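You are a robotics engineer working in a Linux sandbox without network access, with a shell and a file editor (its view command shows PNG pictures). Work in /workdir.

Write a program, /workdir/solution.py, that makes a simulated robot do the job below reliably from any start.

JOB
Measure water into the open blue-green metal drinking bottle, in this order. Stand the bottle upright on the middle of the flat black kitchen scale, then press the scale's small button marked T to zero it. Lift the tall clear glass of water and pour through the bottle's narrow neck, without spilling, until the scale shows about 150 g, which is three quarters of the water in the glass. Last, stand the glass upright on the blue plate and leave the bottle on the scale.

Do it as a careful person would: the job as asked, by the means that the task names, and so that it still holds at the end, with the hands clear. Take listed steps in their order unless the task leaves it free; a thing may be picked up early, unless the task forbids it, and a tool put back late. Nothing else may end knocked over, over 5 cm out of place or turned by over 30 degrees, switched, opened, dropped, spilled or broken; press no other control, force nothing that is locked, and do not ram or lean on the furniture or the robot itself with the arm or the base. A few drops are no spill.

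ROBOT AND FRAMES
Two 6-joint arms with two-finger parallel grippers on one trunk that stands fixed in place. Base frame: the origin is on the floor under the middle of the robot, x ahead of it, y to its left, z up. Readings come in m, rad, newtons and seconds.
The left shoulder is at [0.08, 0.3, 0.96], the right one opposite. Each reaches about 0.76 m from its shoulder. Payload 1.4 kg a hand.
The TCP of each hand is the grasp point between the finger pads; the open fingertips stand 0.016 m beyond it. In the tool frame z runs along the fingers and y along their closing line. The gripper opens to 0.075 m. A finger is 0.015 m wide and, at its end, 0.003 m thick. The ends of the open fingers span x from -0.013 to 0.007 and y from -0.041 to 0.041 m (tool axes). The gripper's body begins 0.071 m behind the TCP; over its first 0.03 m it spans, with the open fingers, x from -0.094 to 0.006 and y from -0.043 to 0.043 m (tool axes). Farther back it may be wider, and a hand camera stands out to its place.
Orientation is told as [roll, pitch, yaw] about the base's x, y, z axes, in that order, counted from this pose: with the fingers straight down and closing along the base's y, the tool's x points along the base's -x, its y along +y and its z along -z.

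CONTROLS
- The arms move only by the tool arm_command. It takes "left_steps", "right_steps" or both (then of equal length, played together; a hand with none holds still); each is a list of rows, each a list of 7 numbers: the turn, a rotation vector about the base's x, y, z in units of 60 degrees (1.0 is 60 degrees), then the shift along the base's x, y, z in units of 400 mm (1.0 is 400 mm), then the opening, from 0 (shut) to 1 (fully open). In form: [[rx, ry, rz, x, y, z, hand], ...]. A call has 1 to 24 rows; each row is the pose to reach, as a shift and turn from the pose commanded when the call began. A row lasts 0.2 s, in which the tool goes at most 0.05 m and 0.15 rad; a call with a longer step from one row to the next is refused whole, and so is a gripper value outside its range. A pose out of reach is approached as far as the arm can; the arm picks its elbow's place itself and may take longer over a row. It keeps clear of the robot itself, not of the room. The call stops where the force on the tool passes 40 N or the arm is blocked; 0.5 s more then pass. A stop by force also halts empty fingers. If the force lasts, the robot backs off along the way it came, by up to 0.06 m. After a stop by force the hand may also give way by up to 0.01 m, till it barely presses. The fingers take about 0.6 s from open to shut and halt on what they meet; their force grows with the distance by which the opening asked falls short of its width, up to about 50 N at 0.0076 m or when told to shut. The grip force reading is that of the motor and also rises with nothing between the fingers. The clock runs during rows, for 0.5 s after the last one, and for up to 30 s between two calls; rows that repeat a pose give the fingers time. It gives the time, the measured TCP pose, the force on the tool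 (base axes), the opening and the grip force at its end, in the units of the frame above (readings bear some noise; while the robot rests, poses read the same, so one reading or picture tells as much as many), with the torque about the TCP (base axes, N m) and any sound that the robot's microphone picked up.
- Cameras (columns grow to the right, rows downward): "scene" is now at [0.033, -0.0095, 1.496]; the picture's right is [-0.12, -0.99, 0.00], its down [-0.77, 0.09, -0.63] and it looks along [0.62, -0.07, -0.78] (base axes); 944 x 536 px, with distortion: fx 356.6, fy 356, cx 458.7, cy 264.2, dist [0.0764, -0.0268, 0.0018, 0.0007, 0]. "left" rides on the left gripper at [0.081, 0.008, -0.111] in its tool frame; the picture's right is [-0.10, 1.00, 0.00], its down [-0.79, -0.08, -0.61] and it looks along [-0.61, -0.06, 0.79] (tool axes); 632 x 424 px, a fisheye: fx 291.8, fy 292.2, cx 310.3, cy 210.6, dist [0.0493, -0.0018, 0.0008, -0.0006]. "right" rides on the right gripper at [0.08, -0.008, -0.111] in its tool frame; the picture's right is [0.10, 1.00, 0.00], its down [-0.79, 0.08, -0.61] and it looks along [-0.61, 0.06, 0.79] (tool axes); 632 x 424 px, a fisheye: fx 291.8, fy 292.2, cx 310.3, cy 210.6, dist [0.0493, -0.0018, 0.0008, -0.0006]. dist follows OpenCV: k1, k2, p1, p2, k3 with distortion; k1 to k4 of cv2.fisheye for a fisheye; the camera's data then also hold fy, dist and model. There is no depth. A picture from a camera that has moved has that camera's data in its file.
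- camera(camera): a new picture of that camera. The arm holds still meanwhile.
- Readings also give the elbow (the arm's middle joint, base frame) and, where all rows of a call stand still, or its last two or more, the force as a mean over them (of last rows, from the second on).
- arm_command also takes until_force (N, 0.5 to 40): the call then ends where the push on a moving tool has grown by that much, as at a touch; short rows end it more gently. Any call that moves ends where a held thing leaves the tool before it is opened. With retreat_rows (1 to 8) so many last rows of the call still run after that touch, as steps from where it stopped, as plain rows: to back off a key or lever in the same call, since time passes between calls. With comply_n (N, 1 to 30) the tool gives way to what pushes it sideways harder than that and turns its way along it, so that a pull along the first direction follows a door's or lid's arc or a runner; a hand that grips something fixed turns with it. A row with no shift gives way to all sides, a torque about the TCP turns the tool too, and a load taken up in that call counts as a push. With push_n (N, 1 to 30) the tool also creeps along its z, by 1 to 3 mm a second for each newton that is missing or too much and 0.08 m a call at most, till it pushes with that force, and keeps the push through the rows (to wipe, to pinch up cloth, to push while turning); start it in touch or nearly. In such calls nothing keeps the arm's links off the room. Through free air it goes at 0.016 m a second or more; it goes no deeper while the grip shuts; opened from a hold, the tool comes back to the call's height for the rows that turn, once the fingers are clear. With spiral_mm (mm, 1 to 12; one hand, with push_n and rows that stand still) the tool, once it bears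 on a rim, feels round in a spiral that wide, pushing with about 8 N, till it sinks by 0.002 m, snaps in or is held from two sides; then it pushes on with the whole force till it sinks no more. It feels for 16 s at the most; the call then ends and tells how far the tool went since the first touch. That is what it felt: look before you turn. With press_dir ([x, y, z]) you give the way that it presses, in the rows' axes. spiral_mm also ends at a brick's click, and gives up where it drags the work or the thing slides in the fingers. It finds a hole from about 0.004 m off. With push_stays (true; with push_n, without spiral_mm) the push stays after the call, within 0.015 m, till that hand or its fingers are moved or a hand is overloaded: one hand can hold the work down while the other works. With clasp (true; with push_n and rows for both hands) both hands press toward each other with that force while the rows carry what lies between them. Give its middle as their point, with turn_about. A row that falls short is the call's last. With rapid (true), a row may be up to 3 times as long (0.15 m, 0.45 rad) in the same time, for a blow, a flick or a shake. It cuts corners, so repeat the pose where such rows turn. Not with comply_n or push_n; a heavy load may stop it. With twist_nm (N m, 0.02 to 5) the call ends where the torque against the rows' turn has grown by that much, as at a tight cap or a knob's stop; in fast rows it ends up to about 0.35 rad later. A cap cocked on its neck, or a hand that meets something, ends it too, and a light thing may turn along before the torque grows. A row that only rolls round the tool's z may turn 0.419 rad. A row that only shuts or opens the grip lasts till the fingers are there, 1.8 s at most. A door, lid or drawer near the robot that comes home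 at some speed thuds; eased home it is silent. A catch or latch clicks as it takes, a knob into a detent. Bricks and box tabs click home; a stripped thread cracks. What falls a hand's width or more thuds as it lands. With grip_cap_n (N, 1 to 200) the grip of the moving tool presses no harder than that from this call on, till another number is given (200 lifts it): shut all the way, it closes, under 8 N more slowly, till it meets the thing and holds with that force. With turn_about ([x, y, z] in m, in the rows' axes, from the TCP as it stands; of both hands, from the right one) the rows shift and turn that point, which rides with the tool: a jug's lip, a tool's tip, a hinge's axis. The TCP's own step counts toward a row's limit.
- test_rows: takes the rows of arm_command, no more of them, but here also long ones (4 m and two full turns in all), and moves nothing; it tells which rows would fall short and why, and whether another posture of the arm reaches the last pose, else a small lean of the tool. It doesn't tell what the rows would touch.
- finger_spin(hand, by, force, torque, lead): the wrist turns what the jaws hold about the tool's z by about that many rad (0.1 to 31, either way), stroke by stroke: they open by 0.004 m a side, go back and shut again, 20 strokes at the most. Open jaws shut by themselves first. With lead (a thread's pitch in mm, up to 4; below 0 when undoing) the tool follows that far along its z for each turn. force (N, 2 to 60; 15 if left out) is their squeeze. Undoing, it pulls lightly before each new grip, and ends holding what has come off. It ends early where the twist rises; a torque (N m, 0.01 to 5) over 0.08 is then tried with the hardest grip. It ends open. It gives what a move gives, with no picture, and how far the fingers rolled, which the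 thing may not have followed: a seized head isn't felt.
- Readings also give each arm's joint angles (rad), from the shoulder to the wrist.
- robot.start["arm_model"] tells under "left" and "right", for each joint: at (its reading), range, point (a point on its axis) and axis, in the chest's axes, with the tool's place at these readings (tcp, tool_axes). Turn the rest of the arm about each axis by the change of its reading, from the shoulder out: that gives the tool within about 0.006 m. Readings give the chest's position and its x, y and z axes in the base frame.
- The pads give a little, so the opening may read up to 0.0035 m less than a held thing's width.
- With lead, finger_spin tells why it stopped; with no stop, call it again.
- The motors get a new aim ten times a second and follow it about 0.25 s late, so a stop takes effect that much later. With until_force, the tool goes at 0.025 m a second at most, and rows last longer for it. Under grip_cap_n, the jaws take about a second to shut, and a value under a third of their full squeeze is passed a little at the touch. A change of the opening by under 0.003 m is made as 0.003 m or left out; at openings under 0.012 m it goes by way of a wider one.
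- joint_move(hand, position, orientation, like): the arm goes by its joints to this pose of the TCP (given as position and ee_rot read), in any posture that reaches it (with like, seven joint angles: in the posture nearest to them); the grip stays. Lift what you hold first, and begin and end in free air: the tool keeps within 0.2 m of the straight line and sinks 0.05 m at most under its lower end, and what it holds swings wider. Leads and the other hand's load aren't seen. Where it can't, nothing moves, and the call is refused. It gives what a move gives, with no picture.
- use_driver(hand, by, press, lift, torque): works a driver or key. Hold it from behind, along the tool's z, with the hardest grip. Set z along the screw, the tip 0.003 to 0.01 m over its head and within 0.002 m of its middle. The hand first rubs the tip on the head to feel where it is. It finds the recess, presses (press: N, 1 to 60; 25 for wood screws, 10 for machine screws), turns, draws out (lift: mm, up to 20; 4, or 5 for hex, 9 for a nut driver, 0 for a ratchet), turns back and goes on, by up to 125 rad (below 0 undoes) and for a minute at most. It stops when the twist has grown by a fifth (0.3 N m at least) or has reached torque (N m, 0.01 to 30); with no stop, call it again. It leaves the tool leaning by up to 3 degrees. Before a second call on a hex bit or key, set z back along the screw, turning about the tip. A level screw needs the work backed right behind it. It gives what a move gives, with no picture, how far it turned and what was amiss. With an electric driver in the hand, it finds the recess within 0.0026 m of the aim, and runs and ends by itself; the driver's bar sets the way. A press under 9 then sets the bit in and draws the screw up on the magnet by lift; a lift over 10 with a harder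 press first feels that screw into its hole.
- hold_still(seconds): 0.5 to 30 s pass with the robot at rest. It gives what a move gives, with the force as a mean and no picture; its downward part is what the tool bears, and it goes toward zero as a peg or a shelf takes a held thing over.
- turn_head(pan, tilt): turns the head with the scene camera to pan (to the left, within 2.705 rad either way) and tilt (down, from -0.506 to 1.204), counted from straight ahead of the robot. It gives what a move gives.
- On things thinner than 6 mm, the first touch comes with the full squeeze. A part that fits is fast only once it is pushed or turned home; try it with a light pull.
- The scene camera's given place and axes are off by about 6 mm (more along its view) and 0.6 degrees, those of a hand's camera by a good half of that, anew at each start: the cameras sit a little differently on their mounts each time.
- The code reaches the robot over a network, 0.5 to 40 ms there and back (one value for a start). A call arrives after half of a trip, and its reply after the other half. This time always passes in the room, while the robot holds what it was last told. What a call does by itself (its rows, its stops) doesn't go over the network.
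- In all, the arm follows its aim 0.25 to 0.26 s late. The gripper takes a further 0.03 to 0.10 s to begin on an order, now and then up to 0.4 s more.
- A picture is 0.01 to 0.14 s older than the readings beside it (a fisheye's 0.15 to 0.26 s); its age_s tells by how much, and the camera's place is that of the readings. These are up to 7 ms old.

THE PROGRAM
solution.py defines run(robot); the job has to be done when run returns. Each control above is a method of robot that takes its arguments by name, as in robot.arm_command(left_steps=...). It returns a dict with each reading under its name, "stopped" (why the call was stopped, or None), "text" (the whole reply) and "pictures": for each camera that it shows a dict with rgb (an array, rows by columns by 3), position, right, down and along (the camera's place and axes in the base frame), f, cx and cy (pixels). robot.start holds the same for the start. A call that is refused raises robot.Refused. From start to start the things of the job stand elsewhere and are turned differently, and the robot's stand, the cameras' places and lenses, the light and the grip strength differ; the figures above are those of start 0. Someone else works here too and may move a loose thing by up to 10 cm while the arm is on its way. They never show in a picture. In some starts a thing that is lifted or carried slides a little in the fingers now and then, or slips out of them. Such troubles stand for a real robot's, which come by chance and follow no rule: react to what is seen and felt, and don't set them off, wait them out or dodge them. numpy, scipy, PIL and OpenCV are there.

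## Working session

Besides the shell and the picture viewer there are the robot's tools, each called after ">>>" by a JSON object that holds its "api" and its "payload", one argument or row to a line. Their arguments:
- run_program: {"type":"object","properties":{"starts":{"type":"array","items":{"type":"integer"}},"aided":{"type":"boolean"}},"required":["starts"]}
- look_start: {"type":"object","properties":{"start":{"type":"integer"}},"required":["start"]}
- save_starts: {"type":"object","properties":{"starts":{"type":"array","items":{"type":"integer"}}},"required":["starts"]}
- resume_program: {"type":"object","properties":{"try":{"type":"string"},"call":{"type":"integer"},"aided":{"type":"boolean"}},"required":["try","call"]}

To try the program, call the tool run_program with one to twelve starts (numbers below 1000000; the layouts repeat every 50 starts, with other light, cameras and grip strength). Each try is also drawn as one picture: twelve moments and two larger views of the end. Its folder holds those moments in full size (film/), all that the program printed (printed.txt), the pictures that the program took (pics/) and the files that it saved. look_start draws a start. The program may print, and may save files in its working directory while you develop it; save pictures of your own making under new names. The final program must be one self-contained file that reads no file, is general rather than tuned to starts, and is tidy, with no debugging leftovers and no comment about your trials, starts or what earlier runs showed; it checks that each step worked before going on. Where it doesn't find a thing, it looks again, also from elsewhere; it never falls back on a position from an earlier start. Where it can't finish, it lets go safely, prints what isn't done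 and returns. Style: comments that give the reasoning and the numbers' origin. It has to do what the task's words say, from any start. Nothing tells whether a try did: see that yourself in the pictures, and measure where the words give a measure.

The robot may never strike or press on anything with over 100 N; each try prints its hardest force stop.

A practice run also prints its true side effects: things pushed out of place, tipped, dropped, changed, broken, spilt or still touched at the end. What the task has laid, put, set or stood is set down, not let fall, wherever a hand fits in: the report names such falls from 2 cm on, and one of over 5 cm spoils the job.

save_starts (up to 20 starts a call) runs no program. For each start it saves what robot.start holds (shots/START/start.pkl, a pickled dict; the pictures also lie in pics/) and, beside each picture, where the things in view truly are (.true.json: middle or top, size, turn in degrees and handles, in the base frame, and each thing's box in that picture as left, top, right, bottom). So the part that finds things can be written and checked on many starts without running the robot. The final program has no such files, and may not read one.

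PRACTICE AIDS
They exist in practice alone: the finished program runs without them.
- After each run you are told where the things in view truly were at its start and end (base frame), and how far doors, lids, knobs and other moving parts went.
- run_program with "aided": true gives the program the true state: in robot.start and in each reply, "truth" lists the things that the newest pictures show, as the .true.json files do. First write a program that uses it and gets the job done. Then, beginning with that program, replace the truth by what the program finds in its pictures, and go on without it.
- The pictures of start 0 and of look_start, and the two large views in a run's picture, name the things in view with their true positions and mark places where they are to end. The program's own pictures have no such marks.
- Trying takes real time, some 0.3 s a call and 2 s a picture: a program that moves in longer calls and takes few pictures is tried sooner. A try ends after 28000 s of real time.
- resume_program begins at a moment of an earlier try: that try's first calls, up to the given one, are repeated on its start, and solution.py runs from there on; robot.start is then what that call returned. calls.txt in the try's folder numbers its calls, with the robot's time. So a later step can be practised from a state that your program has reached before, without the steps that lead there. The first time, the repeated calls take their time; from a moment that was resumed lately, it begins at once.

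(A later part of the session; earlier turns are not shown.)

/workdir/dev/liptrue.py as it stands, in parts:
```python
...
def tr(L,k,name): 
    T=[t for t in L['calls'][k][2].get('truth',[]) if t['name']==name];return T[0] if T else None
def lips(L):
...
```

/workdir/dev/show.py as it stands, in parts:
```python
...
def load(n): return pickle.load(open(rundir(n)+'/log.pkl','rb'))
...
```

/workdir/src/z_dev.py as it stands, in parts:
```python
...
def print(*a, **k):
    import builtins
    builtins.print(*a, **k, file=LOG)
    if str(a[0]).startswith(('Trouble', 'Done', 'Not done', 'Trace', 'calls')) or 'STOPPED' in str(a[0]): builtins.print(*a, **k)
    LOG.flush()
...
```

```bash
cd /workdir && for s in 230 280 330 171 221 271 187 237 287 151 201 251; do echo "== $s"; grep -a -E "^pour|^pick|short|REFUSED" runs/030_start$s/notes.txt | tr '\n' ';'; echo; grep -a " grip " runs/030_start$s/notes.txt | tail -22 | head -1;  grep -a "tilt" runs/030_start$s/notes.txt | sed -n '6p;8p;10p;16p' | cut -c1-150; done; cat dev/liptrue.py
```

```text
== 230
pick bottle yaw off 0 cost 0.06;pick glass yaw off 0 cost 0.26;pour [  5. -15.] 2.68; short [9.  6.1 0.2] [-0.7 -0.4  0.5]; short [ 6.9  4.6 -0.5] [-0.3  0.5 -0.3]; short [10.5  6.1 -5.7] [-0.2  0.6  0.2]; short [4.4 2.5 2.4] [-0.4 -0.5  0.2]; short [ 8.8  2.3 -6.7] [-0.2  1.2  0.1]; short [ 13.1   2.6 -13.8] [-0.2  0.6 -0.1];
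 tilt 81.0/80.9 miss[ 1.7  1.  -2.3] 125 c325 grip [] gl[13.7 -0. -1.4]t80.9/80 (0.54, 0.54, 0.0) h[0.7 5.5]p-12
 tilt 63.8/63.7 miss[ 2.8  3.  -3.9] 79 c255 grip [] gl[11.2 1.6 7. ]t64.1/63 (0.49, 0.49, 0.0) h[-1.4 5.8]p-9
 tilt 65.3/65.0 miss[1.2 1.8 3.9] 83 c262 grip [] gl[11.7 4.2 -1. ]t65.1/64 (0.5, 0.5, -0.5) h[-1.4 5.5]p-9
 tilt 66.8/67.1 miss[ 2.7  2.3 -2.4] 87 c268 grip [] gl[10.6 3.7 0. ]t67.3/67 (0.45, 0.45, -0.5) h[-1.4 5.5]p-10
 tilt 71.3/71.1 miss[7.  4.2 0.8] 99 c286 grip [] gl[13. 1.2 -1.9]t71.1/70 (0.46, 0.46, 1.0) h[2.2 5.6]p-13
== 280
pick bottle yaw off 0 cost 0.06;pick glass yaw off 0 cost 0.26;pour [  5. -15.] 2.24; short [7.5 1.4 2. ] [ 0.1 -0.3  0. ]; short [11.9  2.7 -2.8] [-0.1  0.9 -0.1];
 tilt 78.7/78.7 miss[ 1.   0.5 -4.1] 77 c216 grip [] gl[-2.1 3.4 -0.3]t78.7/78 (0.6, 0.6, 1.0) h[-1.2 5.6]p-10
 tilt 65.5/65.6 miss[ 1.1  1.3 -4.3] 53 c179 grip [] gl[-1.9 5.3 0.7]t65.5/65 (0.6, 0.6, -1.0) h[-3.7 5.9]p-9
 tilt 67.7/67.5 miss[ 1.4  0.7 -5.2] 57 c185 grip [] gl[-1.7 4.7 0.4]t67.5/67 (0.56, 0.56, -1.0) h[-3.7 6. ]p-9
 tilt 69.9/70.1 miss[ 1.2  1.2 -2. ] 61 c192 grip [] gl[-3.1 3.5 1.1]t70.1/70 (0.58, 0.58, -1.0) h[-3.7 5.5]p-9
 tilt 76.5/76.8 miss[ 1.6  1.  -2.6] 73 c210 grip [] gl[-2.5 4.3 -0.5]t76.8/76 (0.6, 0.6, 0.0) h[-1.1 5.5]p-10
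== 330
pick bottle yaw off 0 cost 0.06;pick glass yaw off 0 cost 0.26;pour [  5. -15.] 2.42; short [ 3.5  0.4 -7. ] [-0.1  0.2 -0.1]; short [8.5 2.1 9.5] [ 0.2 -0.6 -0. ];
 tilt 79.5/79.5 miss[ 0.2 -0.4  2. ] 70 c211 grip [] gl[0.3 -3.1 0.1]t79.5/79 (0.61, 0.61, 0.5) h[-1.8 6.6]p-8
 tilt 67.5/67.6 miss[  1.8   1.2 -12.6] 54 c186 grip [] gl[0.6 -1.1 0.9]t67.6/67 (0.62, 0.62, 0.5) h[-1.9 7.3]p-7
 tilt 70.5/70.6 miss[-0.5 -0.5 -1.9] 58 c192 grip [] gl[1.8 -3. 0.6]t70.7/70 (0.6, 0.6, 0.0) h[-1.8 7.1]p-8
 tilt 73.5/73.4 miss[ 0.5  0.9 -4.3] 62 c199 grip [] gl[0.3 -4.4 1.3]t73.5/73 (0.58, 0.58, -0.5) h[-1.8 6.7]p-8
 tilt 81.9/82.0 miss[-0.1 -0.2  2.7] 74 c217 grip [] gl[0. -3.7 -0.6]t82.0/81 (0.65, 0.65, 0.5) h[-1.8 6.5]p-8
== 171
pick bottle yaw off 0 cost 0.06;pick glass yaw off 0 cost 0.26;pour [  0. -10.] 1.43;
 tilt 72.8/72.6 miss[-0.6  0.7 -1.9] 75 c213 grip [] gl[12.8 -2. -0.2]t72.6/72 (0.72, 0.72, -1.0) h[-2.4 6.3]p-9
 tilt 63.8/63.4 miss[ 0.1 -0.5  3.7] 51 c177 grip [] gl[12.4 0.5 1.2]t63.4/63 (0.57, 0.57, 1.0) h[-2.6 7.4]p-7
 tilt 65.3/65.1 miss[ 0.1  0.1 -0.4] 55 c183 grip [] gl[12.5 -1.1 2.6]t65.0/65 (0.54, 0.54, 0.0) h[-4.6 7.4]p-7
 tilt 66.8/66.5 miss[ 0.2  0.3 -1.2] 59 c189 grip [] gl[12.7 -0.9 1.7]t66.6/66 (0.67, 0.67, -0.5) h[-4.6 7. ]p-7
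 tilt 71.3/71.2 miss[ 0.5 -0.1 -2.2] 71 c207 grip [] gl[11.2 1. -0.2]t71.2/71 (0.75, 0.75, -1.5) h[-2.4 6.2]p-9
== 221
pick bottle yaw off 0 cost 0.06;pick glass yaw off 0 cost 0.26;pour [ 0. -5.] 1.26;
 tilt 68.8/68.8 miss[ 0.3  0.8 -2.6] 57 c184 grip [] gl[4.6 -8.5 -0.4]t68.9/69 (0.77, 0.77, 0.0) h[1.3 6.6]p-11
 tilt 65.5/65.6 miss[-0.5  0.9  2.7] 51 c175 grip [] gl[3.3 -6.8 0.3]t65.5/65 (0.51, 0.51, 0.5) h[1.3 6.7]p-9
 tilt 67.7/67.7 miss[ 1.7  1.9 -5.3] 55 c181 grip [] gl[4. -5.8 -0.7]t67.6/67 (0.67, 0.67, 0.5) h[1.3 6.8]p-10
 tilt 69.9/70.1 miss[ 0.3  0.3 -0.2] 59 c187 grip [] gl[4.4 -6.4 -0.6]t70.1/70 (0.63, 0.63, -0.5) h[1.3 6.8]p-12
 tilt 76.5/76.4 miss[-0.4 -0.1  0.3] 71 c205 grip [] gl[7.1 -7.5 -0.3]t76.4/76 (0.42, 0.42, 0.5) h[4.8 7.3]p-14
== 271
pick bottle yaw off 0 cost 0.06;pick glass yaw off 0 cost 0.26;pour [ 0. -5.] 1.21;
 tilt 61.5/61.6 miss[ 0.5 -1.2 -0.5] 48 c181 grip [] gl[7.1 -4.7 1. ]t61.7/62 (0.75, 0.75, 0.5) h[-0.5 8. ]p-8
 tilt 67.5/67.4 miss[ 0.5  0.3 -0.3] 56 c193 grip [] gl[7.4 -4.1 -0.9]t67.4/68 (0.78, 0.78, -0.5) h[-0.5 7.7]p-9
 tilt 70.5/70.4 miss[0.4 0.2 1. ] 60 c199 grip [] gl[7.4 -4.1 -0.3]t70.4/70 (0.78, 0.78, -1.0) h[-0.4 7.4]p-9
 tilt 73.5/73.9 miss[-0.7  0.   3.3] 64 c206 grip [] gl[7.6 -6.1 1.4]t73.9/74 (0.81, 0.81, -1.0) h[-0.4 7.3]p-9
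 tilt 81.4/81.5 miss[-0.2  0.6  3.4] 80 c228 grip [] gl[6.5 -4.5 -1. ]t81.5/82 (0.75, 0.75, -0.5) h[-0.4 7.2]p-9
== 187
pick bottle yaw off 0 cost 0.06;pick glass yaw off 0 cost 0.26;pour [  0. -10.] 1.31;
 tilt 72.0/72.2 miss[ 0.4  0.  -3.2] 73 c206 grip [] gl[9.9 9.4 -0.3]t72.2/72 (0.82, 0.82, 0.0) h[-4.1 11.7]p-8
 tilt 63.8/63.6 miss[ 0.  -0.1  4.6] 51 c173 grip [] gl[8.9 11.2 1.3]t63.6/63 (0.72, 0.66, 1.5) h[-4.2 12.3]p-7
 tilt 65.3/65.1 miss[0.1 0.2 3.3] 55 c179 grip [] gl[8.7 11.7 1.9]t65.1/65 (0.72, 0.72, 1.0) h[-4.2 12.3]p-8
 tilt 66.8/67.0 miss[0.1 0.4 1.6] 59 c185 grip [] gl[8.9 11.8 1.1]t67.0/67 (0.73, 0.73, 0.5) h[-4.1 12. ]p-8
 tilt 71.3/71.2 miss[ 0.9  0.8 -1.5] 71 c203 grip [] gl[9. 11. 0.1]t71.2/71 (0.78, 0.78, -0.5) h[-4.1 11.7]p-9
== 237
pick bottle yaw off 0 cost 0.06;pick glass yaw off 0 cost 0.26;pour [  0. -10.] 1.27;
 tilt 67.7/67.8 miss[ 0.7  1.1 -1.7] 56 c176 grip [] gl[-3.5 -0.1 0.2]t67.9/68 (0.59, 0.59, -1.5) h[-0.8 8.1]p-4
 tilt 65.5/65.7 miss[ 0.   0.8 -0.3] 52 c170 grip [] gl[-2.9 -0.3 -0. ]t65.7/66 (0.65, 0.65, 0.0) h[-0.9 8.3]p-3
 tilt 67.7/67.8 miss[ 0.7  1.1 -1.7] 56 c176 grip [] gl[-3.5 -0.1 0.2]t67.9/68 (0.59, 0.59, -1.5) h[-0.8 8.1]p-4
 tilt 69.9/69.5 miss[-0.9 -0.3 -0.4] 60 c182 grip [] gl[-2.5 -0.1 -0.3]t69.6/69 (0.7, 0.7, -1.0) h[-0.8 8.1]p-4
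 tilt 76.5/76.4 miss[-0.3  0.7  1.4] 72 c200 grip [] gl[-1.9 -2.5 -0.2]t76.4/76 (0.68, 0.68, 0.5) h[-0.9 8.8]p-3
== 287
pick bottle yaw off 0 cost 0.06;pick glass yaw off 0 cost 0.26;pour [  0. -10.] 1.54; short [ 0.8  0.7 -2.3] [-0.3 -0.   0.1];
 tilt 66.0/65.9 miss[ 0.7  0.8 -0.5] 63 c208 grip [] gl[13.2 -1. 0.3]t66.1/66 (0.6, 0.6, -1.0) h[2.5 7.6]p-9
 tilt 67.5/67.7 miss[ 1.3  1.2 -4. ] 65 c211 grip [] gl[12.8 -0.2 0.2]t67.7/68 (0.63, 0.63, -1.5) h[2.5 7.2]p-9
 tilt 70.5/70.4 miss[-1.  -1.1  2.5] 69 c217 grip [] gl[13.8 -1.7 0. ]t70.4/70 (0.65, 0.54, -2.0) h[2.6 6.8]p-9
 tilt 73.5/73.4 miss[-0.1  0.3 -2.4] 73 c224 grip [] gl[15.2 -5.3 0.3]t73.5/73 (0.65, 0.36, -2.0) h[4.5 7.4]p-10
 tilt 81.8/81.9 miss[-0.2 -0.3  2.5] 85 c242 grip [] gl[14.8 -1.6 -0.9]t81.8/81 (0.46, 0.46, -1.5) h[4.4 8. ]p-12
== 151
pick bottle yaw off 0 cost 0.06;pick glass yaw off 0 cost 0.2;pour [ 0. 25.] 0.01;
 tilt 72.0/71.8 miss[1.6 0.  2.6] 75 c214 grip [] gl[-0.9 -4.1 -2.2]t71.9/73 (0.49, 0.49, -0.5) h[4.2 -0.6]p-11
 tilt 63.8/63.9 miss[-0.2  0.2 -1.4] 53 c181 grip [] gl[-0.6 -4. -1. ]t63.9/65 (0.45, 0.45, -0.5) h[4.1 -0.4]p-11
 tilt 65.3/65.0 miss[ 0.4 -0.2  0.2] 57 c187 grip [] gl[-0.6 -3.7 -1.3]t64.9/66 (0.5, 0.5, 0.0) h[4.1 -0.5]p-11
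 tilt 66.8/66.8 miss[ 1.  -0.   0.5] 61 c193 grip [] gl[-0.8 -3.2 -1.7]t66.8/68 (0.49, 0.49, 0.0) h[4.2 -0.6]p-11
 tilt 71.3/71.6 miss[1.1 0.4 2.2] 73 c211 grip [] gl[-0.2 -4.6 -1.3]t71.5/73 (0.4, 0.4, -0.5) h[4.2 -0.6]p-11
== 201
pick bottle yaw off 0 cost 0.06;pick glass yaw off 0 cost 0.2;pour [ 0. 25.] 0.02;
 tilt 68.8/68.7 miss[-0.3 -0.3  3.1] 60 c196 grip [] gl[-3.9 -1.3 -2.1]t68.8/70 (0.51, 0.51, -1.5) h[2.3 -1.4]p-10
 tilt 65.5/65.4 miss[ 1.1 -0.3  1.7] 54 c187 grip [] gl[-3.8 -1.6 -2.3]t65.4/67 (0.49, 0.39, -2.0) h[2.3 -1.4]p-10
 tilt 67.7/67.9 miss[-0.5 -0.6  3.6] 58 c193 grip [] gl[-4.2 -1. -2.7]t67.9/69 (0.49, 0.49, -1.5) h[2.3 -1.4]p-10
 tilt 69.9/69.9 miss[ 0.1 -1.   3.6] 62 c199 grip [] gl[-4.1 -1.5 -2.3]t69.9/71 (0.48, 0.44, -2.0) h[2.3 -1.5]p-10
 tilt 76.5/76.5 miss[0.7 0.  1.6] 74 c217 grip [] gl[-3. -4.1 -2.8]t76.5/78 (0.51, 0.51, 0.0) h[5.2 -0.7]p-10
== 251
pick bottle yaw off 0 cost 0.06;pick glass yaw off 0 cost 0.2;pick glass yaw off 0 cost 0.2;pour [ 0. 25.] 0.0;
 tilt 66.0/66.0 miss[ 1.4  0.8 -0.5] 61 c222 grip [] gl[-3.4 -8.2 -2.3]t66.0/68 (0.44, 0.33, -2.0) h[0.6 0. ]p-15
 tilt 67.5/67.6 miss[ 0.6 -0.4 -0.3] 63 c225 grip [] gl[-4.2 -7.8 -1.7]t67.6/69 (0.43, 0.31, -2.0) h[0.6 -0. ]p-15
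 tilt 70.5/70.9 miss[1.3 1.3 1.5] 67 c231 grip [] gl[-3. -10.4 -2.8]t71.0/72 (0.46, 0.46, 0.5) h[3.1 0.4]p-15
 tilt 73.5/73.4 miss[-0.  -1.2  2.7] 71 c237 grip [] gl[-3.3 -11.1 -2.2]t73.4/75 (0.49, 0.49, 1.0) h[3. 0.7]p-14
 tilt 80.5/80.6 miss[1.7 0.1 3.1] 86 c258 grip [] gl[-3.9 -12. -2.8]t80.6/82 (0.4, 0.4, 0.5) h[3.1 0.3]p-13
import sys;sys.path.insert(0,'/workdir/dev')
from show import *
np.set_printoptions(precision=1,suppress=True,linewidth=200)
def tr(L,k,name): 
    T=[t for t in L['calls'][k][2].get('truth',[]) if t['name']==name];return T[0] if T else None
def lips(L):
    out=[]
    for i,n in enumerate(L['notes']):
        if n['tag']=='grip' and n['cam']=='right':
            g=Pose(*n['things'][0][1:3]);t=tr(L,n['call'],'tall glass');b=tr(L,n['call'],'drinking bottle')
            if not t or not b: continue
            B=[m for m in L['notes'][:i] if m['tag']=='sight' and m['things'][0][0]=='Bottle'][-1]['things'][0][1]
            ax=g.R[:,2];left=unit(ax*[1,1,0]);ahead=np.cross(left,UP);down=unit(-UP+ax*ax[2]);F=np.array([ahead,left,UP])
            est=g.point(.15*UP)+.031*down-(B+.195*UP);true=np.array(t['centre'])+.075*ax+.031*down-(np.array(b['centre'])+.0975*UP)
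            out.append((n['call'],g.tilt/DEG,t.get('tilt'),F@est*1000,F@true*1000,t))
    return out
if __name__=='__main__':
  for run in sys.argv[1:]:
    O=lips(load(run));o=run.ljust(6);top=np.argmax([x[1] for x in O])
    for want in(45,57,67,73,77,81):
        c=min(O[:top+1],key=lambda x:abs(x[1]-want));o+=f' {want}:'+str(np.round(c[4]-c[3]).astype(int)).replace('  ',' ').replace('[ ','[').ljust(11)
    print(o,'true@75',np.mean([x[4] for x in O if x[1]>66],0))
  print(O[top][5])
```

```bash
cd /workdir && cat src/b_things.py src/c_display.py
```

```text
# ---------------------------------------------------------------- the things' outlines
# An outline is a list of (colour, [points, tangents, outward directions, shown]) in the thing's own
# frame, for an eye in that frame. The sizes were measured on the things themselves.

CORNERS = np.array([(1, 1, 0), (-1, 1, 0), (-1, -1, 0), (1, -1, 0)])


def joined(pieces):
    return [np.concatenate(column) for column in zip(*pieces)]


def stroke(a, b, outward, count, shown=True):
    share = (np.arange(count)[:, None] + 0.5) / count
    return a + (b - a) * share, np.tile(unit(b - a), (count, 1)), np.tile(outward, (count, 1)), np.full(count, shown)


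def polygon(corners, step):
    """The border of a level polygon whose corners run anticlockwise."""
    corners = np.array(corners)
    return joined(stroke(a, b, np.cross(unit(b - a), UP), max(1, round(size(b - a) / step)))
                  for a, b in zip(corners, np.roll(corners, -1, 0)))


def circle(radius, height, count):
    out = heading((np.arange(count) + 0.5) * 2 * np.pi / count)
    return radius * out + height * UP, np.cross(UP, out), out, np.ones(count, bool)


def lathe(profile, eye, counts):
    """The silhouette of a turned shape; profile runs (radius, height) from the foot's middle to the top's."""
    profile = np.array(profile)
    run = np.diff(profile, axis=0)
    normal = unit(run[:, ::-1] * [1, -1])
    pieces = []
    for k, count in enumerate(counts, 1):  # where the line of sight grazes each cone
        (radius, height), (nr, nh) = profile[k], normal[k]
        cosine = (nr * radius - nh * (eye[2] - height)) / (nr * np.hypot(*eye[:2]) + 1e-12)
        for side in (-1, 1):
            plane = np.array([heading(bearing(eye) + side * np.arccos(np.clip(cosine, -1, 1))), UP])
            pieces.append(stroke(profile[k] @ plane, profile[k + 1] @ plane, normal[k] @ plane, count, abs(cosine) < 1))
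    for k in range(1, len(run)):  # where a convex rim has one face toward the eye and one away
        points, tangents, out, _ = circle(*profile[k], 48)
        faces = [nr * out + nh * UP for nr, nh in normal[k - 1:k + 1]]
        seen = [((eye - points) * face).sum(1) > 0 for face in faces]
        convex = run[k - 1, 0] * run[k, 1] > run[k - 1, 1] * run[k, 0]
        pieces.append((points, tangents, faces[0] + faces[1], (seen[0] != seen[1]) & convex))
    return joined(pieces)


class Thing(Pose):
    """Something on the worktop; its origin is the middle of its foot."""
    yaws = ()  # turns worth trying in a search; none for round things
    slack = [0.01, 0.01, 0, 0, 0, 0]  # how far a fit may move it while it stands

    def scan(self, view, middle, half):
        """Spots round the middle, and at each the best yaw and how well the outline meets borders."""
        spots, eye = middle + grid(*half, 0.01), view.lens.p
        parts = [(colour, points[shown][::2], unit(outward[shown][::2]))
                 for colour, (points, _, outward, shown) in self.outline(eye - middle)]
        best, best_yaw = np.zeros(len(spots)), np.zeros(len(spots))
        # A round thing's silhouette turns with the line of sight.
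        for yaw in self.yaws or [bearing(spots - eye) - bearing(middle - eye)]:
            ahead = np.broadcast_to(heading(yaw), spots.shape)[:, None]
            left = np.cross(UP, ahead)
            score = 0
            for colour, points, outward in parts:
                pair = [view.project(spots[:, None] + q[:, :1] * ahead + q[:, 1:2] * left + q[:, 2:] * UP)
                        for q in (points - 0.008 * outward, points + 0.008 * outward)]
                score = score + view.contrast(colour, *pair).mean(1)
            best, best_yaw = np.maximum(score, best), np.where(score > best, yaw, best_yaw)
        return spots, best_yaw, best

    def search(self, view, middle, half):
        """The share of outline found at the best place within half (along x and y) of the middle, and a twin there."""
        spots, yaws, score = self.scan(view, middle, half)
        trials = []
        for _ in range(5):
            k = np.argmax(score)
            score[np.linalg.norm(spots - spots[k], axis=1) < 0.025] = -1
            trial = type(self)(spots[k], turn(yaws[k] * UP))
            trial.shape = self.shape.copy()
            trials.append((fit([(view, trial)], {trial: trial.slack}, (7, 5, 4, 3, 2, 2))[0], trial))
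        share, best = max(trials, key=lambda trial: trial[0])
        self.dbg = sorted(round(float(t[0]), 2) for t in trials if size(t[1].p - best.p) > .02 or t[1] is best)[::-1][:2]  #DBG
        return share, best

    def locate(self, view, middle, half):
        """Go to the place that a search finds. Tells whether there is one."""
        share, twin = self.search(view, middle, half)
        if share >= self.least:
            self.become(twin)
            self.shape = twin.shape
        return share >= self.least


class Bottle(Thing):
    name, radius, height, least = 'bottle', 0.0337, 0.195, 0.45
    grip_height = 0.11  # above the centre of mass, with 4 cm of straight body left to slide along
    weight = 1.2  # in N; empty, it shows 124 g on the scale

    def outline(self, eye):
        profile = [(0, 0), (0.030, 0), (0.032, 0.0025), (0.0337, 0.008), (0.0336, 0.149), (0.031, 0.1633),
                   (0.0269, 0.1715), (0.0228, 0.1776), (0.0223, self.height), (0, self.height)]
        return [('teal', lathe(profile, eye, (1, 1, 24, 2, 2, 1, 3)))]

    def slip(self, view):
        """How it has slid between the fingers, told by its shoulder and neck, which are dark from below."""
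        offsets, score = np.arange(-0.04, 0.0041, 0.001), []
        for offset in offsets:
            twin = Bottle(self.point(offset * UP), self.R)
            score.append(sum(view.contrast('dark', uv - 2 * normals, uv + 2 * normals)
                             @ (twin.inverse().point(points)[:, 2] > 0.155)
                             for _, _, _, points, uv, normals in view.trace(twin)))
        score = np.array(score)
        self.dbg = round(float(score.max()), 1), round(float(score[np.abs(offsets) < 0.0025].max()), 1), float(round(offsets[np.argmax(score)] * 1000, 1))  #DBG
        return Pose(offsets[np.argmax(score)] * UP * (score.max() > score[np.abs(offsets) < 0.0025].max() + 8))


class Glass(Thing):
    """Clear glass hardly shows. The water in it looks dark, and from above the rim is a thin line."""
    name, radius, height, least = 'glass', 0.031, 0.15, 0.55
    grip_height = 0.106  # just high enough for the camera under the hand to clear the worktop
    floor, bore = 0.014, 0.029
    slack = Thing.slack + [0.01]

    def __init__(self, *pose):
        super().__init__(*pose)
        self.shape = np.array([0.09])  # the water's level; this one is 200 ml

    @property
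    def weight(self):
        return 2.3 + 9810 * np.pi * self.bore ** 2 * (self.shape[0] - self.floor)  # the walls hold 94 ml of glass

    def outline(self, eye):
        level = self.shape[0]
        if eye[2] < 0.3:
            return [('dark', lathe([(0, self.floor), (0.0285, self.floor), (0.0292, level), (0, level)], eye, (20,)))]
        # From above, the water's sides merge with its shadow; the far edge of its surface stays clear.
        points, tangents, out, _ = circle(0.0292, level, 40)
        return [('dark', (points, tangents, out, out @ unit(eye * [1, 1, 0]) < 0.1)),
                ('line', circle(self.radius, self.height, 48))]

    def scan(self, view, middle, half):
        """Seen in the plane of its rim, the glass is a thin dark circle, with dark water under it."""
        step = 0.002
        spots = middle + grid(*half, step)
        plane = sample(view.rgb.mean(2), view.project(spots + self.height * UP))
        plane = np.log(plane + 20).reshape(-1, round(2 * half[0] / step) + 1)
        score = 0
        for x, y, _ in circle(1 / step, 0, 32)[0]:
            inner, on, outer = (cv2.warpAffine(plane, np.array([[1, 0, -r * x], [0, 1, -r * y]]), plane.shape[::-1],
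                                               borderMode=cv2.BORDER_REPLICATE)
                                for r in self.radius + np.array([-0.004, 0, 0.004]))
            score = score + ramp(np.minimum(inner, outer) - on, 0, 0.08)
        water = sum(sample(view.maps['dark'], view.project(spots + self.shape[0] * share * UP)) for share in (0.4, 0.9))
        return spots, np.zeros(len(spots)), score.ravel() * np.minimum(water, 1)

    def slip(self, view):
        """How it has moved between the fingers, as a pose in its own frame."""
        pivot = self.pivot(view)
        twin = Glass()
        twin.become(self * pivot)
        return pivot * Pose(twin.slide(view) * UP)

    def pivot(self, view):
        """Its weight slowly turns it about the pads. The width of its walls in the picture tells how far off each part is."""
        eye, heights = self.inverse().point(view.lens.p), np.arange(0.03, 0.145, 0.004) - self.grip_height
        deep, lean, aside = (each[..., None] for each in np.mgrid[-0.012:0.0121:0.001, -15:16, -0.001:0.0011:0.0005])
        axis = np.stack(np.broadcast_arrays(deep + lean * DEG * heights, aside, heights + self.grip_height), -1)
        shade, score = np.log(view.rgb + 20), 0
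        for side in (-1, 1):
            out = heading(bearing(eye) + side * np.arccos(self.radius / np.hypot(*eye[:2])))
            uv = view.project(self.point(axis + (0.0316 + 0.017 * heights)[:, None] * out))  # the wall tapers
            across = unit(np.diff(view.project(self.point(self.grip_height * UP + [[0.03], [0.032]] * out)), axis=0))
            for offset, weight in ((0, 0.5), (3.5, -0.35)):  # of its many lines, the outermost has calm beyond it
                step = np.abs(sample(shade, uv + (offset + 1) * across) - sample(shade, uv + (offset - 1) * across))
                score = score + weight * (step.mean(-1) / (step.mean(-1) + 0.1)).mean(-1, keepdims=True)
        belief = np.exp(score / 0.02) / (1 + (deep / 0.002) ** 2 + (lean / 2) ** 2) ** 2  # small changes are likelier
        deep, lean = np.average(deep, weights=belief), np.average(lean, weights=belief)
        return Pose(self.grip_height * UP + deep * X, turn(lean * DEG * Y)) * Pose(-self.grip_height * UP)

    def slide(self, view):
        """How far along its axis the rim, a faint bright or dark line, shows from where it should."""
        offsets = np.arange(-0.04, 0.0121, 0.0005)
        points, tangents, _, _ = circle(0.0308, self.height, 96)
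        points = self.point(points + offsets[:, None, None] * UP)
        uv = view.project(points)
        along = unit(view.project(points + 1e-4 * tangents @ self.R.T) - uv)
        across, grey = along[..., ::-1] * [1, -1], np.log(view.rgb.mean(2) + 20)
        a, b, c = (sum(sample(grey, uv + i * across + k * along) for k in (-1.5, 0, 1.5)) / 3 for i in (-2, 0, 2))
        ridge = ramp(np.maximum(np.minimum(b - a, b - c), np.minimum(a - b, c - b)), 0, 0.04)
        score = np.average(ridge, 1, across[..., 1] ** 2)  # the rim's sides say nothing about a slide
        Glass.dbg = round(float(score.max()), 2), round(float(score[np.abs(offsets) < 0.0015].max()), 2), float(round(offsets[np.argmax(score)] * 1000, 1))  #DBG
        # Clutter behind the glass scores too, so a new place has to beat the old one clearly.
        return offsets[np.argmax(score)] if score.max() > max(0.4, score[np.abs(offsets) < 0.0015].max() + 0.15) else 0


class Plate(Thing):
    name, radius, height, least = 'blue plate', 0.0997, 0.02, 0.45
    seat = np.array([0, 0, 0.006])

    def outline(self, eye):
        return [('blue', circle(self.radius, self.height, 48))]


class Scale(Thing):
    """Its x runs from the display to the far end."""
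    name, radius, height, least = 'scale', 0.11, 0.018, 0.5
    yaws = tuple(np.arange(-40, 41, 8) * DEG)
    slack = [0.01, 0.01, 0, 0, 0, 0.1]
    seat = np.array([0.018, 0, 0.018])  # the middle of the pan
    button = np.array([-0.086, -0.055, 0.021])
    display = np.array([-0.086, 0, 0.0185])

    def outline(self, eye):
        corners = [sign * [0.089, 0.0647, 0] + 0.02 * heading((k + share) * np.pi / 2) + self.height * UP
                   for k, sign in enumerate(CORNERS) for share in np.linspace(0, 1, 5)]
        points, tangents, out, _ = polygon(corners, 0.008)
        near = ((eye - points) * out).sum(1) > 0
        points[near, 2] = 0.012  # on the near side the deck's lower edge shows, but from low down it merges with the plinth
        shown = ~near | (eye[2] > 0.1)
        return [('black', (points, tangents, out, shown)),
                ('light', polygon(self.display + CORNERS * [0.0125, 0.0304, 0], 0.004))]


class Fingers(Pose):
    """The fingers' dark outline in the tool frame."""
    # Up the inner edge, over the tip and down the outer edge; y counts from the pad.
    edge = np.array([(-0.0405, 0, -0.035), (-0.0109, 0, 0.0094), (-0.0001, 0, 0.017), (0.0035, 0.0014, 0.017),
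                     (0.0066, 0.0021, 0.0111), (0.0073, 0.0059, -0.014), (0.0079, 0.016, -0.0393)])
    root = np.array([(0.008, 0.03, -0.06), (-0.06, 0, -0.07)])

    def __init__(self, opening):
        super().__init__()
        self.opening = opening

    def hulls(self):
        return [(np.r_[self.edge, self.root] + self.opening / 2 * Y) * [1, side, 1] for side in (-1, 1)]

    def outline(self, eye):
        pieces = []
        for side, q in zip((-1, 1), self.hulls()):
            outward = [-side * Y] * 2 + [X + UP] + [side * Y] * 3
            pieces += map(stroke, q[:-1], q[1:], outward, (10, 4, 1, 3, 5, 10))
        return [('dark', joined(pieces))]

# ---------------------------------------------------------------- the scale's display

# The display's type: 10 columns to a digit, in cells of 1.2 x 1.45 mm.
TYPE = """\
    ++         +        ++        ++          ++    +++++++     ++     ++++  ++    ++++      ++++
  ######    ####+    +######+  +######+     +###   ########   ######+ +########  +######+  +######
 ##+  ##+  #####+   +##+  ### +##+  ###     ####   ##+       ###  +#+       ###  ##+  +##  ##+  ###
 ##   +##  +  ##+    +    +##       +##    ##+##   ##        ##            +##   ##   +## +##   +##   ########
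 ##   +##     ##+         ##+      +##    ##  ##   ######+  +##+###+       ##    +##++##  +##   +##  ###  +###
+##   +##     ##+       +###     ####    ##   ##  +###+#### +#######+     ##+     #####+   ###++###  ##+   ###
+##   +##     ##+      ###+        +##+ +#+   ##        +## +##   +##    +##     ##+  ###   #######  ##    ###
+##   +##     ##      ###           +## #########+       ## +##   +##    ##+    ###   +##+      +## +##    ##+
 ##   ##+     ##     ##+      ###   ### +++++###+ +##   ###  ##   ###   +##     ###   +##+ #+   ##+  ##+  +##+
 #######   ######## #########  #######+      +##  +#######   +######    ###     +#######+  #######   +#######+
  +###+   +######## +#######+   +###+        +#+    +###+     +###+     +#+       +####     +###+      +++ ##+
                                                                                                      +    ##+
                                                                                                     ########
                                                                                                       +##+"""


@functools.cache
def numeral(grams):
    """The ink of a reading, centred on 56 x 21 mm at two pixels to the mm."""
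    ink = np.array([[' +#'.index(c) for c in row.ljust(111)] for row in TYPE.splitlines()], np.float32)
    digits = [ink[:, 10 * int(digit):][:, :10] for digit in str(grams)]
    line = np.hstack(digits + [0 * ink[:, :5], ink[:, 100:]])
    wide, high = np.array([2.4, 2.9]) * (0.928 if grams > 99 else 1)  # three digits are shrunk to fit
    place = np.array([[wide, 0, 56 - wide * (line.shape[1] - 1) / 2], [0, high, 21 - high * 6.5]])
    return cv2.GaussianBlur(cv2.warpAffine(line, place, (113, 43)), (0, 0), 0.8)


class Display(Pose):
    def outline(self, eye):
        return [('light', polygon(CORNERS * [0.0125, 0.0304, 0], 0.002))]


def read_display(view, scale):
    """The grams that the scale shows, or None where they cannot be made out."""
    display = Display(scale.point(scale.display), scale.R)
    view.aim([display], 20)
    if fit([(view, display)], {display: [0.005] * 3 + [0.05] * 3}, (8, 5, 3, 2, 2))[0] < 0.6:
        return None
    x, y = np.mgrid[23:-24:-1, 58:-59:-1] * 0.0005
    grey = sample(view.rgb.mean(2), view.project(display.point(np.stack([x + 0.0004, y, 0 * x], -1))))
    ink = 1 - grey / cv2.GaussianBlur(cv2.dilate(grey, np.ones((11, 11))), (0, 0), 3)  # shadows divide out
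    scores = [cv2.matchTemplate(ink, numeral(grams), cv2.TM_CCOEFF_NORMED).max() for grams in range(300)]
    read_display.dbg = np.sort(scores)[::-1][:2]  #DBG
    return int(np.argmax(scores)) if max(scores) > 0.8 else None
```

```bash
cd /workdir && cat > dev/far.py <<'E'
import sys;sys.path.insert(0,'/workdir/dev')
from liptrue import *
np.set_printoptions(precision=3,suppress=True,linewidth=220)
for run in sys.argv[1:]:
    L=load(run);O=lips(L);top=np.argmax([x[1] for x in O]);c=min(O[:top+1],key=lambda x:abs(x[1]-68))
    r=[x[2] for x in L['calls'][:c[0]] if 'right_position' in x[2]][-1];s=L['calls'][0][2]
    print(run,'tcp',np.array(r['right_position']),'glass',np.array(c[5]['centre']),'q',np.array(r['right_joint angles']),'chest',r.get('chest position'), 'rot',np.array(r['right_ee_rot']))
E
python3 dev/far.py 30s230 30s280 30s330 29s130 29s180 30s171 30s221 30s271 30s187 30s237 30s287 29s57 29s107; grep -a " sight " runs/030_start280/notes.txt | tail -4;  grep -a " sight " runs/030_start187/notes.txt | tail -4; grep -a " sight " runs/030_start230/notes.txt | tail -4;grep -a " sight " runs/030_start330/notes.txt | tail -4
```

```text
30s230 tcp [0.723 0.003 1.159] glass [ 0.727 -0.025  1.154] q [ 0.529  1.07   0.     0.485 -0.096  1.77  -1.175] chest [0.0, -0.0001, 0.9601] rot [-1.69  -0.415  1.947]
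30s280 tcp [ 0.722 -0.004  1.164] glass [ 0.727 -0.029  1.162] q [ 0.524  1.023  0.     0.586 -0.185  1.784 -1.169] chest [0.0002, -0.0, 0.9599] rot [-1.728 -0.428  1.945]
30s330 tcp [ 0.719 -0.007  1.171] glass [ 0.727 -0.033  1.169] q [ 0.522  0.997  0.     0.637 -0.239  1.784 -1.168] chest [0.0002, 0.0, 0.96] rot [-1.761 -0.434  1.958]
29s130 tcp [ 0.717 -0.004  1.159] glass [ 0.729 -0.03   1.157] q [ 0.524  0.974  0.     0.695 -0.237  1.773 -1.168] chest [0.0001, -0.0001, 0.9599] rot [-1.723 -0.427  1.953]
29s180 tcp [ 0.719 -0.009  1.161] glass [ 0.73  -0.032  1.161] q [ 0.515  0.965  0.     0.724 -0.279  1.759 -1.197] chest [0.0, 0.0, 0.9599] rot [-1.742 -0.398  1.962]
30s171 tcp [ 0.7   -0.012  1.178] glass [ 0.718 -0.03   1.16 ] q [ 0.525  0.846  0.     0.848 -0.248  1.763 -1.206] chest [0.0002, -0.0001, 0.9601] rot [-1.703 -0.386  1.953]
30s221 tcp [ 0.696 -0.011  1.177] glass [ 0.713 -0.031  1.159] q [ 0.539  0.871  0.     0.714 -0.042  1.81  -1.194] chest [-0.0, -0.0002, 0.96] rot [-1.6   -0.384  1.883]
30s271 tcp [ 0.697 -0.016  1.171] glass [ 0.717 -0.035  1.153] q [ 0.515  0.817  0.     0.852 -0.143  1.726 -1.194] chest [-0.0, 0.0, 0.9601] rot [-1.62  -0.384  1.948]
30s187 tcp [ 0.706 -0.012  1.157] glass [ 0.723 -0.032  1.15 ] q [ 0.527  0.883  0.     0.831 -0.227  1.785 -1.255] chest [0.0, 0.0, 0.9599] rot [-1.656 -0.333  1.911]
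30s237 tcp [ 0.7   -0.013  1.165] glass [ 0.716 -0.038  1.156] q [ 0.51   0.82   0.     0.949 -0.319  1.693 -1.243] chest [0.0002, 0.0002, 0.96] rot [-1.698 -0.34   2.002]
30s287 tcp [ 0.708 -0.002  1.17 ] glass [ 0.72  -0.031  1.16 ] q [ 0.555  1.005  0.     0.531 -0.028  1.857 -1.258] chest [0.0, 0.0, 0.9599] rot [-1.635 -0.33   1.859]
29s57 tcp [ 0.701 -0.017  1.17 ] glass [ 0.724 -0.036  1.151] q [ 0.51   0.827  0.     0.855 -0.176  1.717 -1.211] chest [-0.0, -0.0, 0.9599] rot [-1.639 -0.368  1.958]
29s107 tcp [ 0.698 -0.014  1.178] glass [ 0.72  -0.035  1.159] q [ 0.532  0.846  0.     0.867 -0.29   1.799 -1.213] chest [-0.0001, 0.0, 0.9602] rot [-1.726 -0.388  1.932]
33 c129 sight [0.94,0.0] err[-11.2 0.7 10. ][1.5 -1.8 2.1] bo[-2.7 1.6 0.5] gl[-1.2 2.7 0.2]t0.8/1
36 c141 sight [0.96,0.5] err[-11.8 0. 10.3][1.3 -2.2 1.9] bo[-2.7 1.6 0.5] gl[-1.2 3.6 0.3]t24.9/25
39 c152 sight [0.93,0.5] err[-13.4 -1.4 8.9][1.4 -2.4 1.7] bo[-2.7 1.6 0.5] gl[-2.4 3.5 0.9]t44.7/45
42 c161 sight [0.97,0.4] err[-15.9 -1. 7.5][1. -2.1 2.3] bo[-2.7 1.6 0.5] gl[-1.6 3.7 1. ]t57.2/57
32 c126 sight [0.99,0.0] err[5.7 13.3 5.7][3.6 0.2 0.3] bo[8. 10.6 0.5] gl[12.2 12. 1.1]t0.8/1
35 c138 sight [0.96,0.35] err[4.7 10.2 4.4][4. -0.2 0.5] bo[8. 10.6 0.5] gl[11.4 11.4 0.8]t24.5/24
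38 c149 sight [0.98,0.57] err[3.7 10.1 4. ][3.9 -0.1 0.5] bo[8. 10.6 0.5] gl[10. 12.5 1.7]t44.9/44
40 c155 sight [0.95,0.48] err[2.8 9. 2.3][4.2 -0.2 0.6] bo[8. 10.6 0.5] gl[9.4 12.4 0.5]t56.8/57
47 c179 sight [0.88,0.35] err[-3. 1. 6.][0.9 -1.7 0.4] bo[13.5 5.3 0.5] gl[14.8 2.4 -0.7]t56.6/54
54 c198 sight [0.9,0.3] err[-4.8 0.1 5.5][1.4 -2.1 0.6] bo[13.5 5.3 0.5] gl[13.7 3.3 -1.3]t56.8/55
61 c217 sight [0.98,0.3] err[-3.8 -0.4 5.2][1.6 -2. 0.3] bo[13.5 5.3 0.5] gl[13.3 2.6 -0.8]t57.0/56
68 c237 sight [0.94,0.4] err[-4.4 -2.2 4.5][1.6 -2. 0.3] bo[13.5 5.3 0.5] gl[12.7 3. -0.8]t56.3/56
33 c132 sight [0.87,0.0] err[-8.4 -7.5 10.9][0.8 -1.9 2.3] bo[0.2 -6.3 0.5] gl[2.1 -5. 0.3]t0.9/1
36 c144 sight [0.99,0.5] err[-8.8 -7.7 11.1][0.6 -2. 2.1] bo[0.2 -6.3 0.5] gl[1. -4.7 0.9]t24.7/24
39 c155 sight [0.92,0.6] err[-9.7 -9.4 9.9][0.7 -2.1 2. ] bo[0.2 -6.3 0.5] gl[1.3 -4.1 1.1]t45.0/44
43 c168 sight [0.89,0.35] err[-12.6 -7.2 8.2][0.4 -2.1 2.8] bo[0.2 -6.3 0.5] gl[1.6 -3.8 1.2]t57.3/57
```

```bash
cd /workdir && cat > dev/endtilt.py <<'E'
import sys;sys.path.insert(0,'/workdir/dev')
from liptrue import *
for run in sys.argv[1:]:
    L=load(run)
    for nm in('tall glass','drinking bottle'):
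        T=[tr(L,k,nm) for k in range(len(L['calls']))];T=[t for t in T if t]
        print(run,nm,T[-1]['centre'],T[-1].get('tilt'),end=' | ')
    print()
E
python3 dev/endtilt.py 30s230 30s280 30s330 29s130 29s180 30s171 30s287; tail -32 runs/030_start230/notes.txt | cut -c1-170
```

```text
30s230 tall glass [0.763, -0.146, 0.994] 5 | 30s230 drinking bottle [0.681, 0.044, 1.025] 0 | 
30s280 tall glass [0.771, -0.15, 0.991] 0 | 30s280 drinking bottle [0.683, 0.043, 1.025] 0 | 
30s330 tall glass [0.775, -0.15, 0.991] 0 | 30s330 drinking bottle [0.684, 0.042, 1.025] 0 | 
29s130 tall glass [0.768, -0.152, 0.993] 4 | 29s130 drinking bottle [0.682, 0.042, 1.025] 0 | 
29s180 tall glass [0.768, -0.151, 0.991] 0 | 29s180 drinking bottle [0.683, 0.041, 1.025] 0 | 
30s171 tall glass [0.778, -0.144, 0.991] 0 | 30s171 drinking bottle [0.678, 0.047, 1.025] 0 | 
30s287 tall glass [0.776, -0.147, 0.991] 0 | 30s287 drinking bottle [0.682, 0.042, 1.025] 0 | 
 tilt 82.9/82.8 miss[ 1.7  2.5 -7.1] 131 c334 grip [] gl[13. -0.3 -2.6]t82.7/82 (0.58, 0.58, 0.5) h[0.7 5.3]p-11
132 c335 weigh [142.0] gl[13. -0.3 -2.6]t82.7/82
133 c336 weigh [145.0] gl[13. -0.3 -2.6]t82.7/82
134 c337 weigh [147.0] gl[13. -0.3 -2.6]t82.7/82
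135 c338 weigh [149.0] gl[13. -0.3 -2.6]t82.7/82
136 c344 grip [] gl[11.5 2.9 -3.4]t69.8/69 (0.53, 0.53, 0.5) h[0.6 5.7]p-11
137 c358 grip [] gl[9.9 -2.6 -5.6]t43.6/42 (0.42, 0.42, 1.0) h[0.6 5.8]p-12
138 c364 grip [] gl[10.9 -1.6 -6.9]t29.7/28 (0.39, 0.39, 0.5) h[0.6 5.7]p-12
139 c373 grip [] gl[12.2 -0.6 -7.5]t3.8/3 (0.56, 0.56, -0.5) h[0.6 5.9]p-12
140 c377 grip [] gl[12.3 -0.6 -7.8]t0.3/4 (0.43, 0.43, 0.0) h[0.6 5.8]p-12
141 c378 weigh [149.0] gl[12.3 -0.6 -7.8]t0.3/4
142 c379 follow [0.62,0.29] bl[13. 5.1 0. ]
143 c385 grip [] gl[16.1 0.8 -5.1]t0.5/5 (0.32, 0.32, -1.5) h[0.6 5.9]p-12
144 c389 grip [] gl[16.4 0.6 -6.3]t0.7/5 (0.38, 0.38, -0.5) h[0.6 5.7]p-12
145 c392 grip [] gl[18.5 4.2 -4.5]t0.2/4 (0.37, 0.37, -0.5) h[0.7 5.6]p-12
146 c395 grip [] gl[17.8 3.3 -4.9]t1.0/3 (0.31, 0.31, -0.5) h[0.6 5.8]p-12
147 c398 grip [] gl[15.8 1.7 -5.3]t0.1/4 (0.36, 0.36, -0.5) h[0.7 5.6]p-12
148 c401 grip [] gl[16.1 3.6 -5.3]t0.7/4 (0.43, 0.43, 1.0) h[0.7 5.4]p-11
149 c404 grip [] gl[16.1 3.4 -5.1]t1.2/3 (0.36, 0.36, 1.0) h[0.6 5.6]p-11
 short [ 8.8  2.3 -6.7] [-0.2  1.2  0.1]
150 c405 follow [0.75,0.15] bl[15.5 5.1 0. ]
151 c409 grip [] gl[16.1 2.8 -5.9]t1.0/4 (0.39, 0.39, 1.0) h[0.7 5.3]p-11
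152 c412 grip [] gl[17.6 1.9 -5. ]t0.7/4 (0.44, 0.44, 1.0) h[0.7 5.3]p-11
153 c416 grip [] gl[15.7 2.7 -5.7]t0.2/3 (0.45, 0.45, 1.0) h[0.7 5.3]p-11
154 c419 grip [] gl[15.6 2.8 -5. ]t0.6/4 (0.41, 0.41, 0.5) h[0.7 5.4]p-11
155 c422 grip [] gl[15.5 2.7 -5.1]t0.7/4 (0.47, 0.47, 1.0) h[0.7 5.4]p-11
156 c425 grip [] gl[17.3 3.2 -4.1]t0.7/2 (0.48, 0.39, 1.5) h[0.7 5.6]p-11
 short [ 13.1   2.6 -13.8] [-0.2  0.6 -0.1]
 sank [27, 20, 22, 14, 16, 19, 19, 17, 7, 5, 8, 4, 4, 3] 
157 c471 survey [[0.88,0.14],[0.94,0.19],[0.92,0.2],[0.8,0.38]] bl[13.5 5. 0. ] bo[15.4 5.5 0.5] gl[24.7 3.8 -3. ]t0.0/5
Done: the scale shows 149 g.
calls 472 wall 2298 began 18:42:39 ended 19:21:25
```

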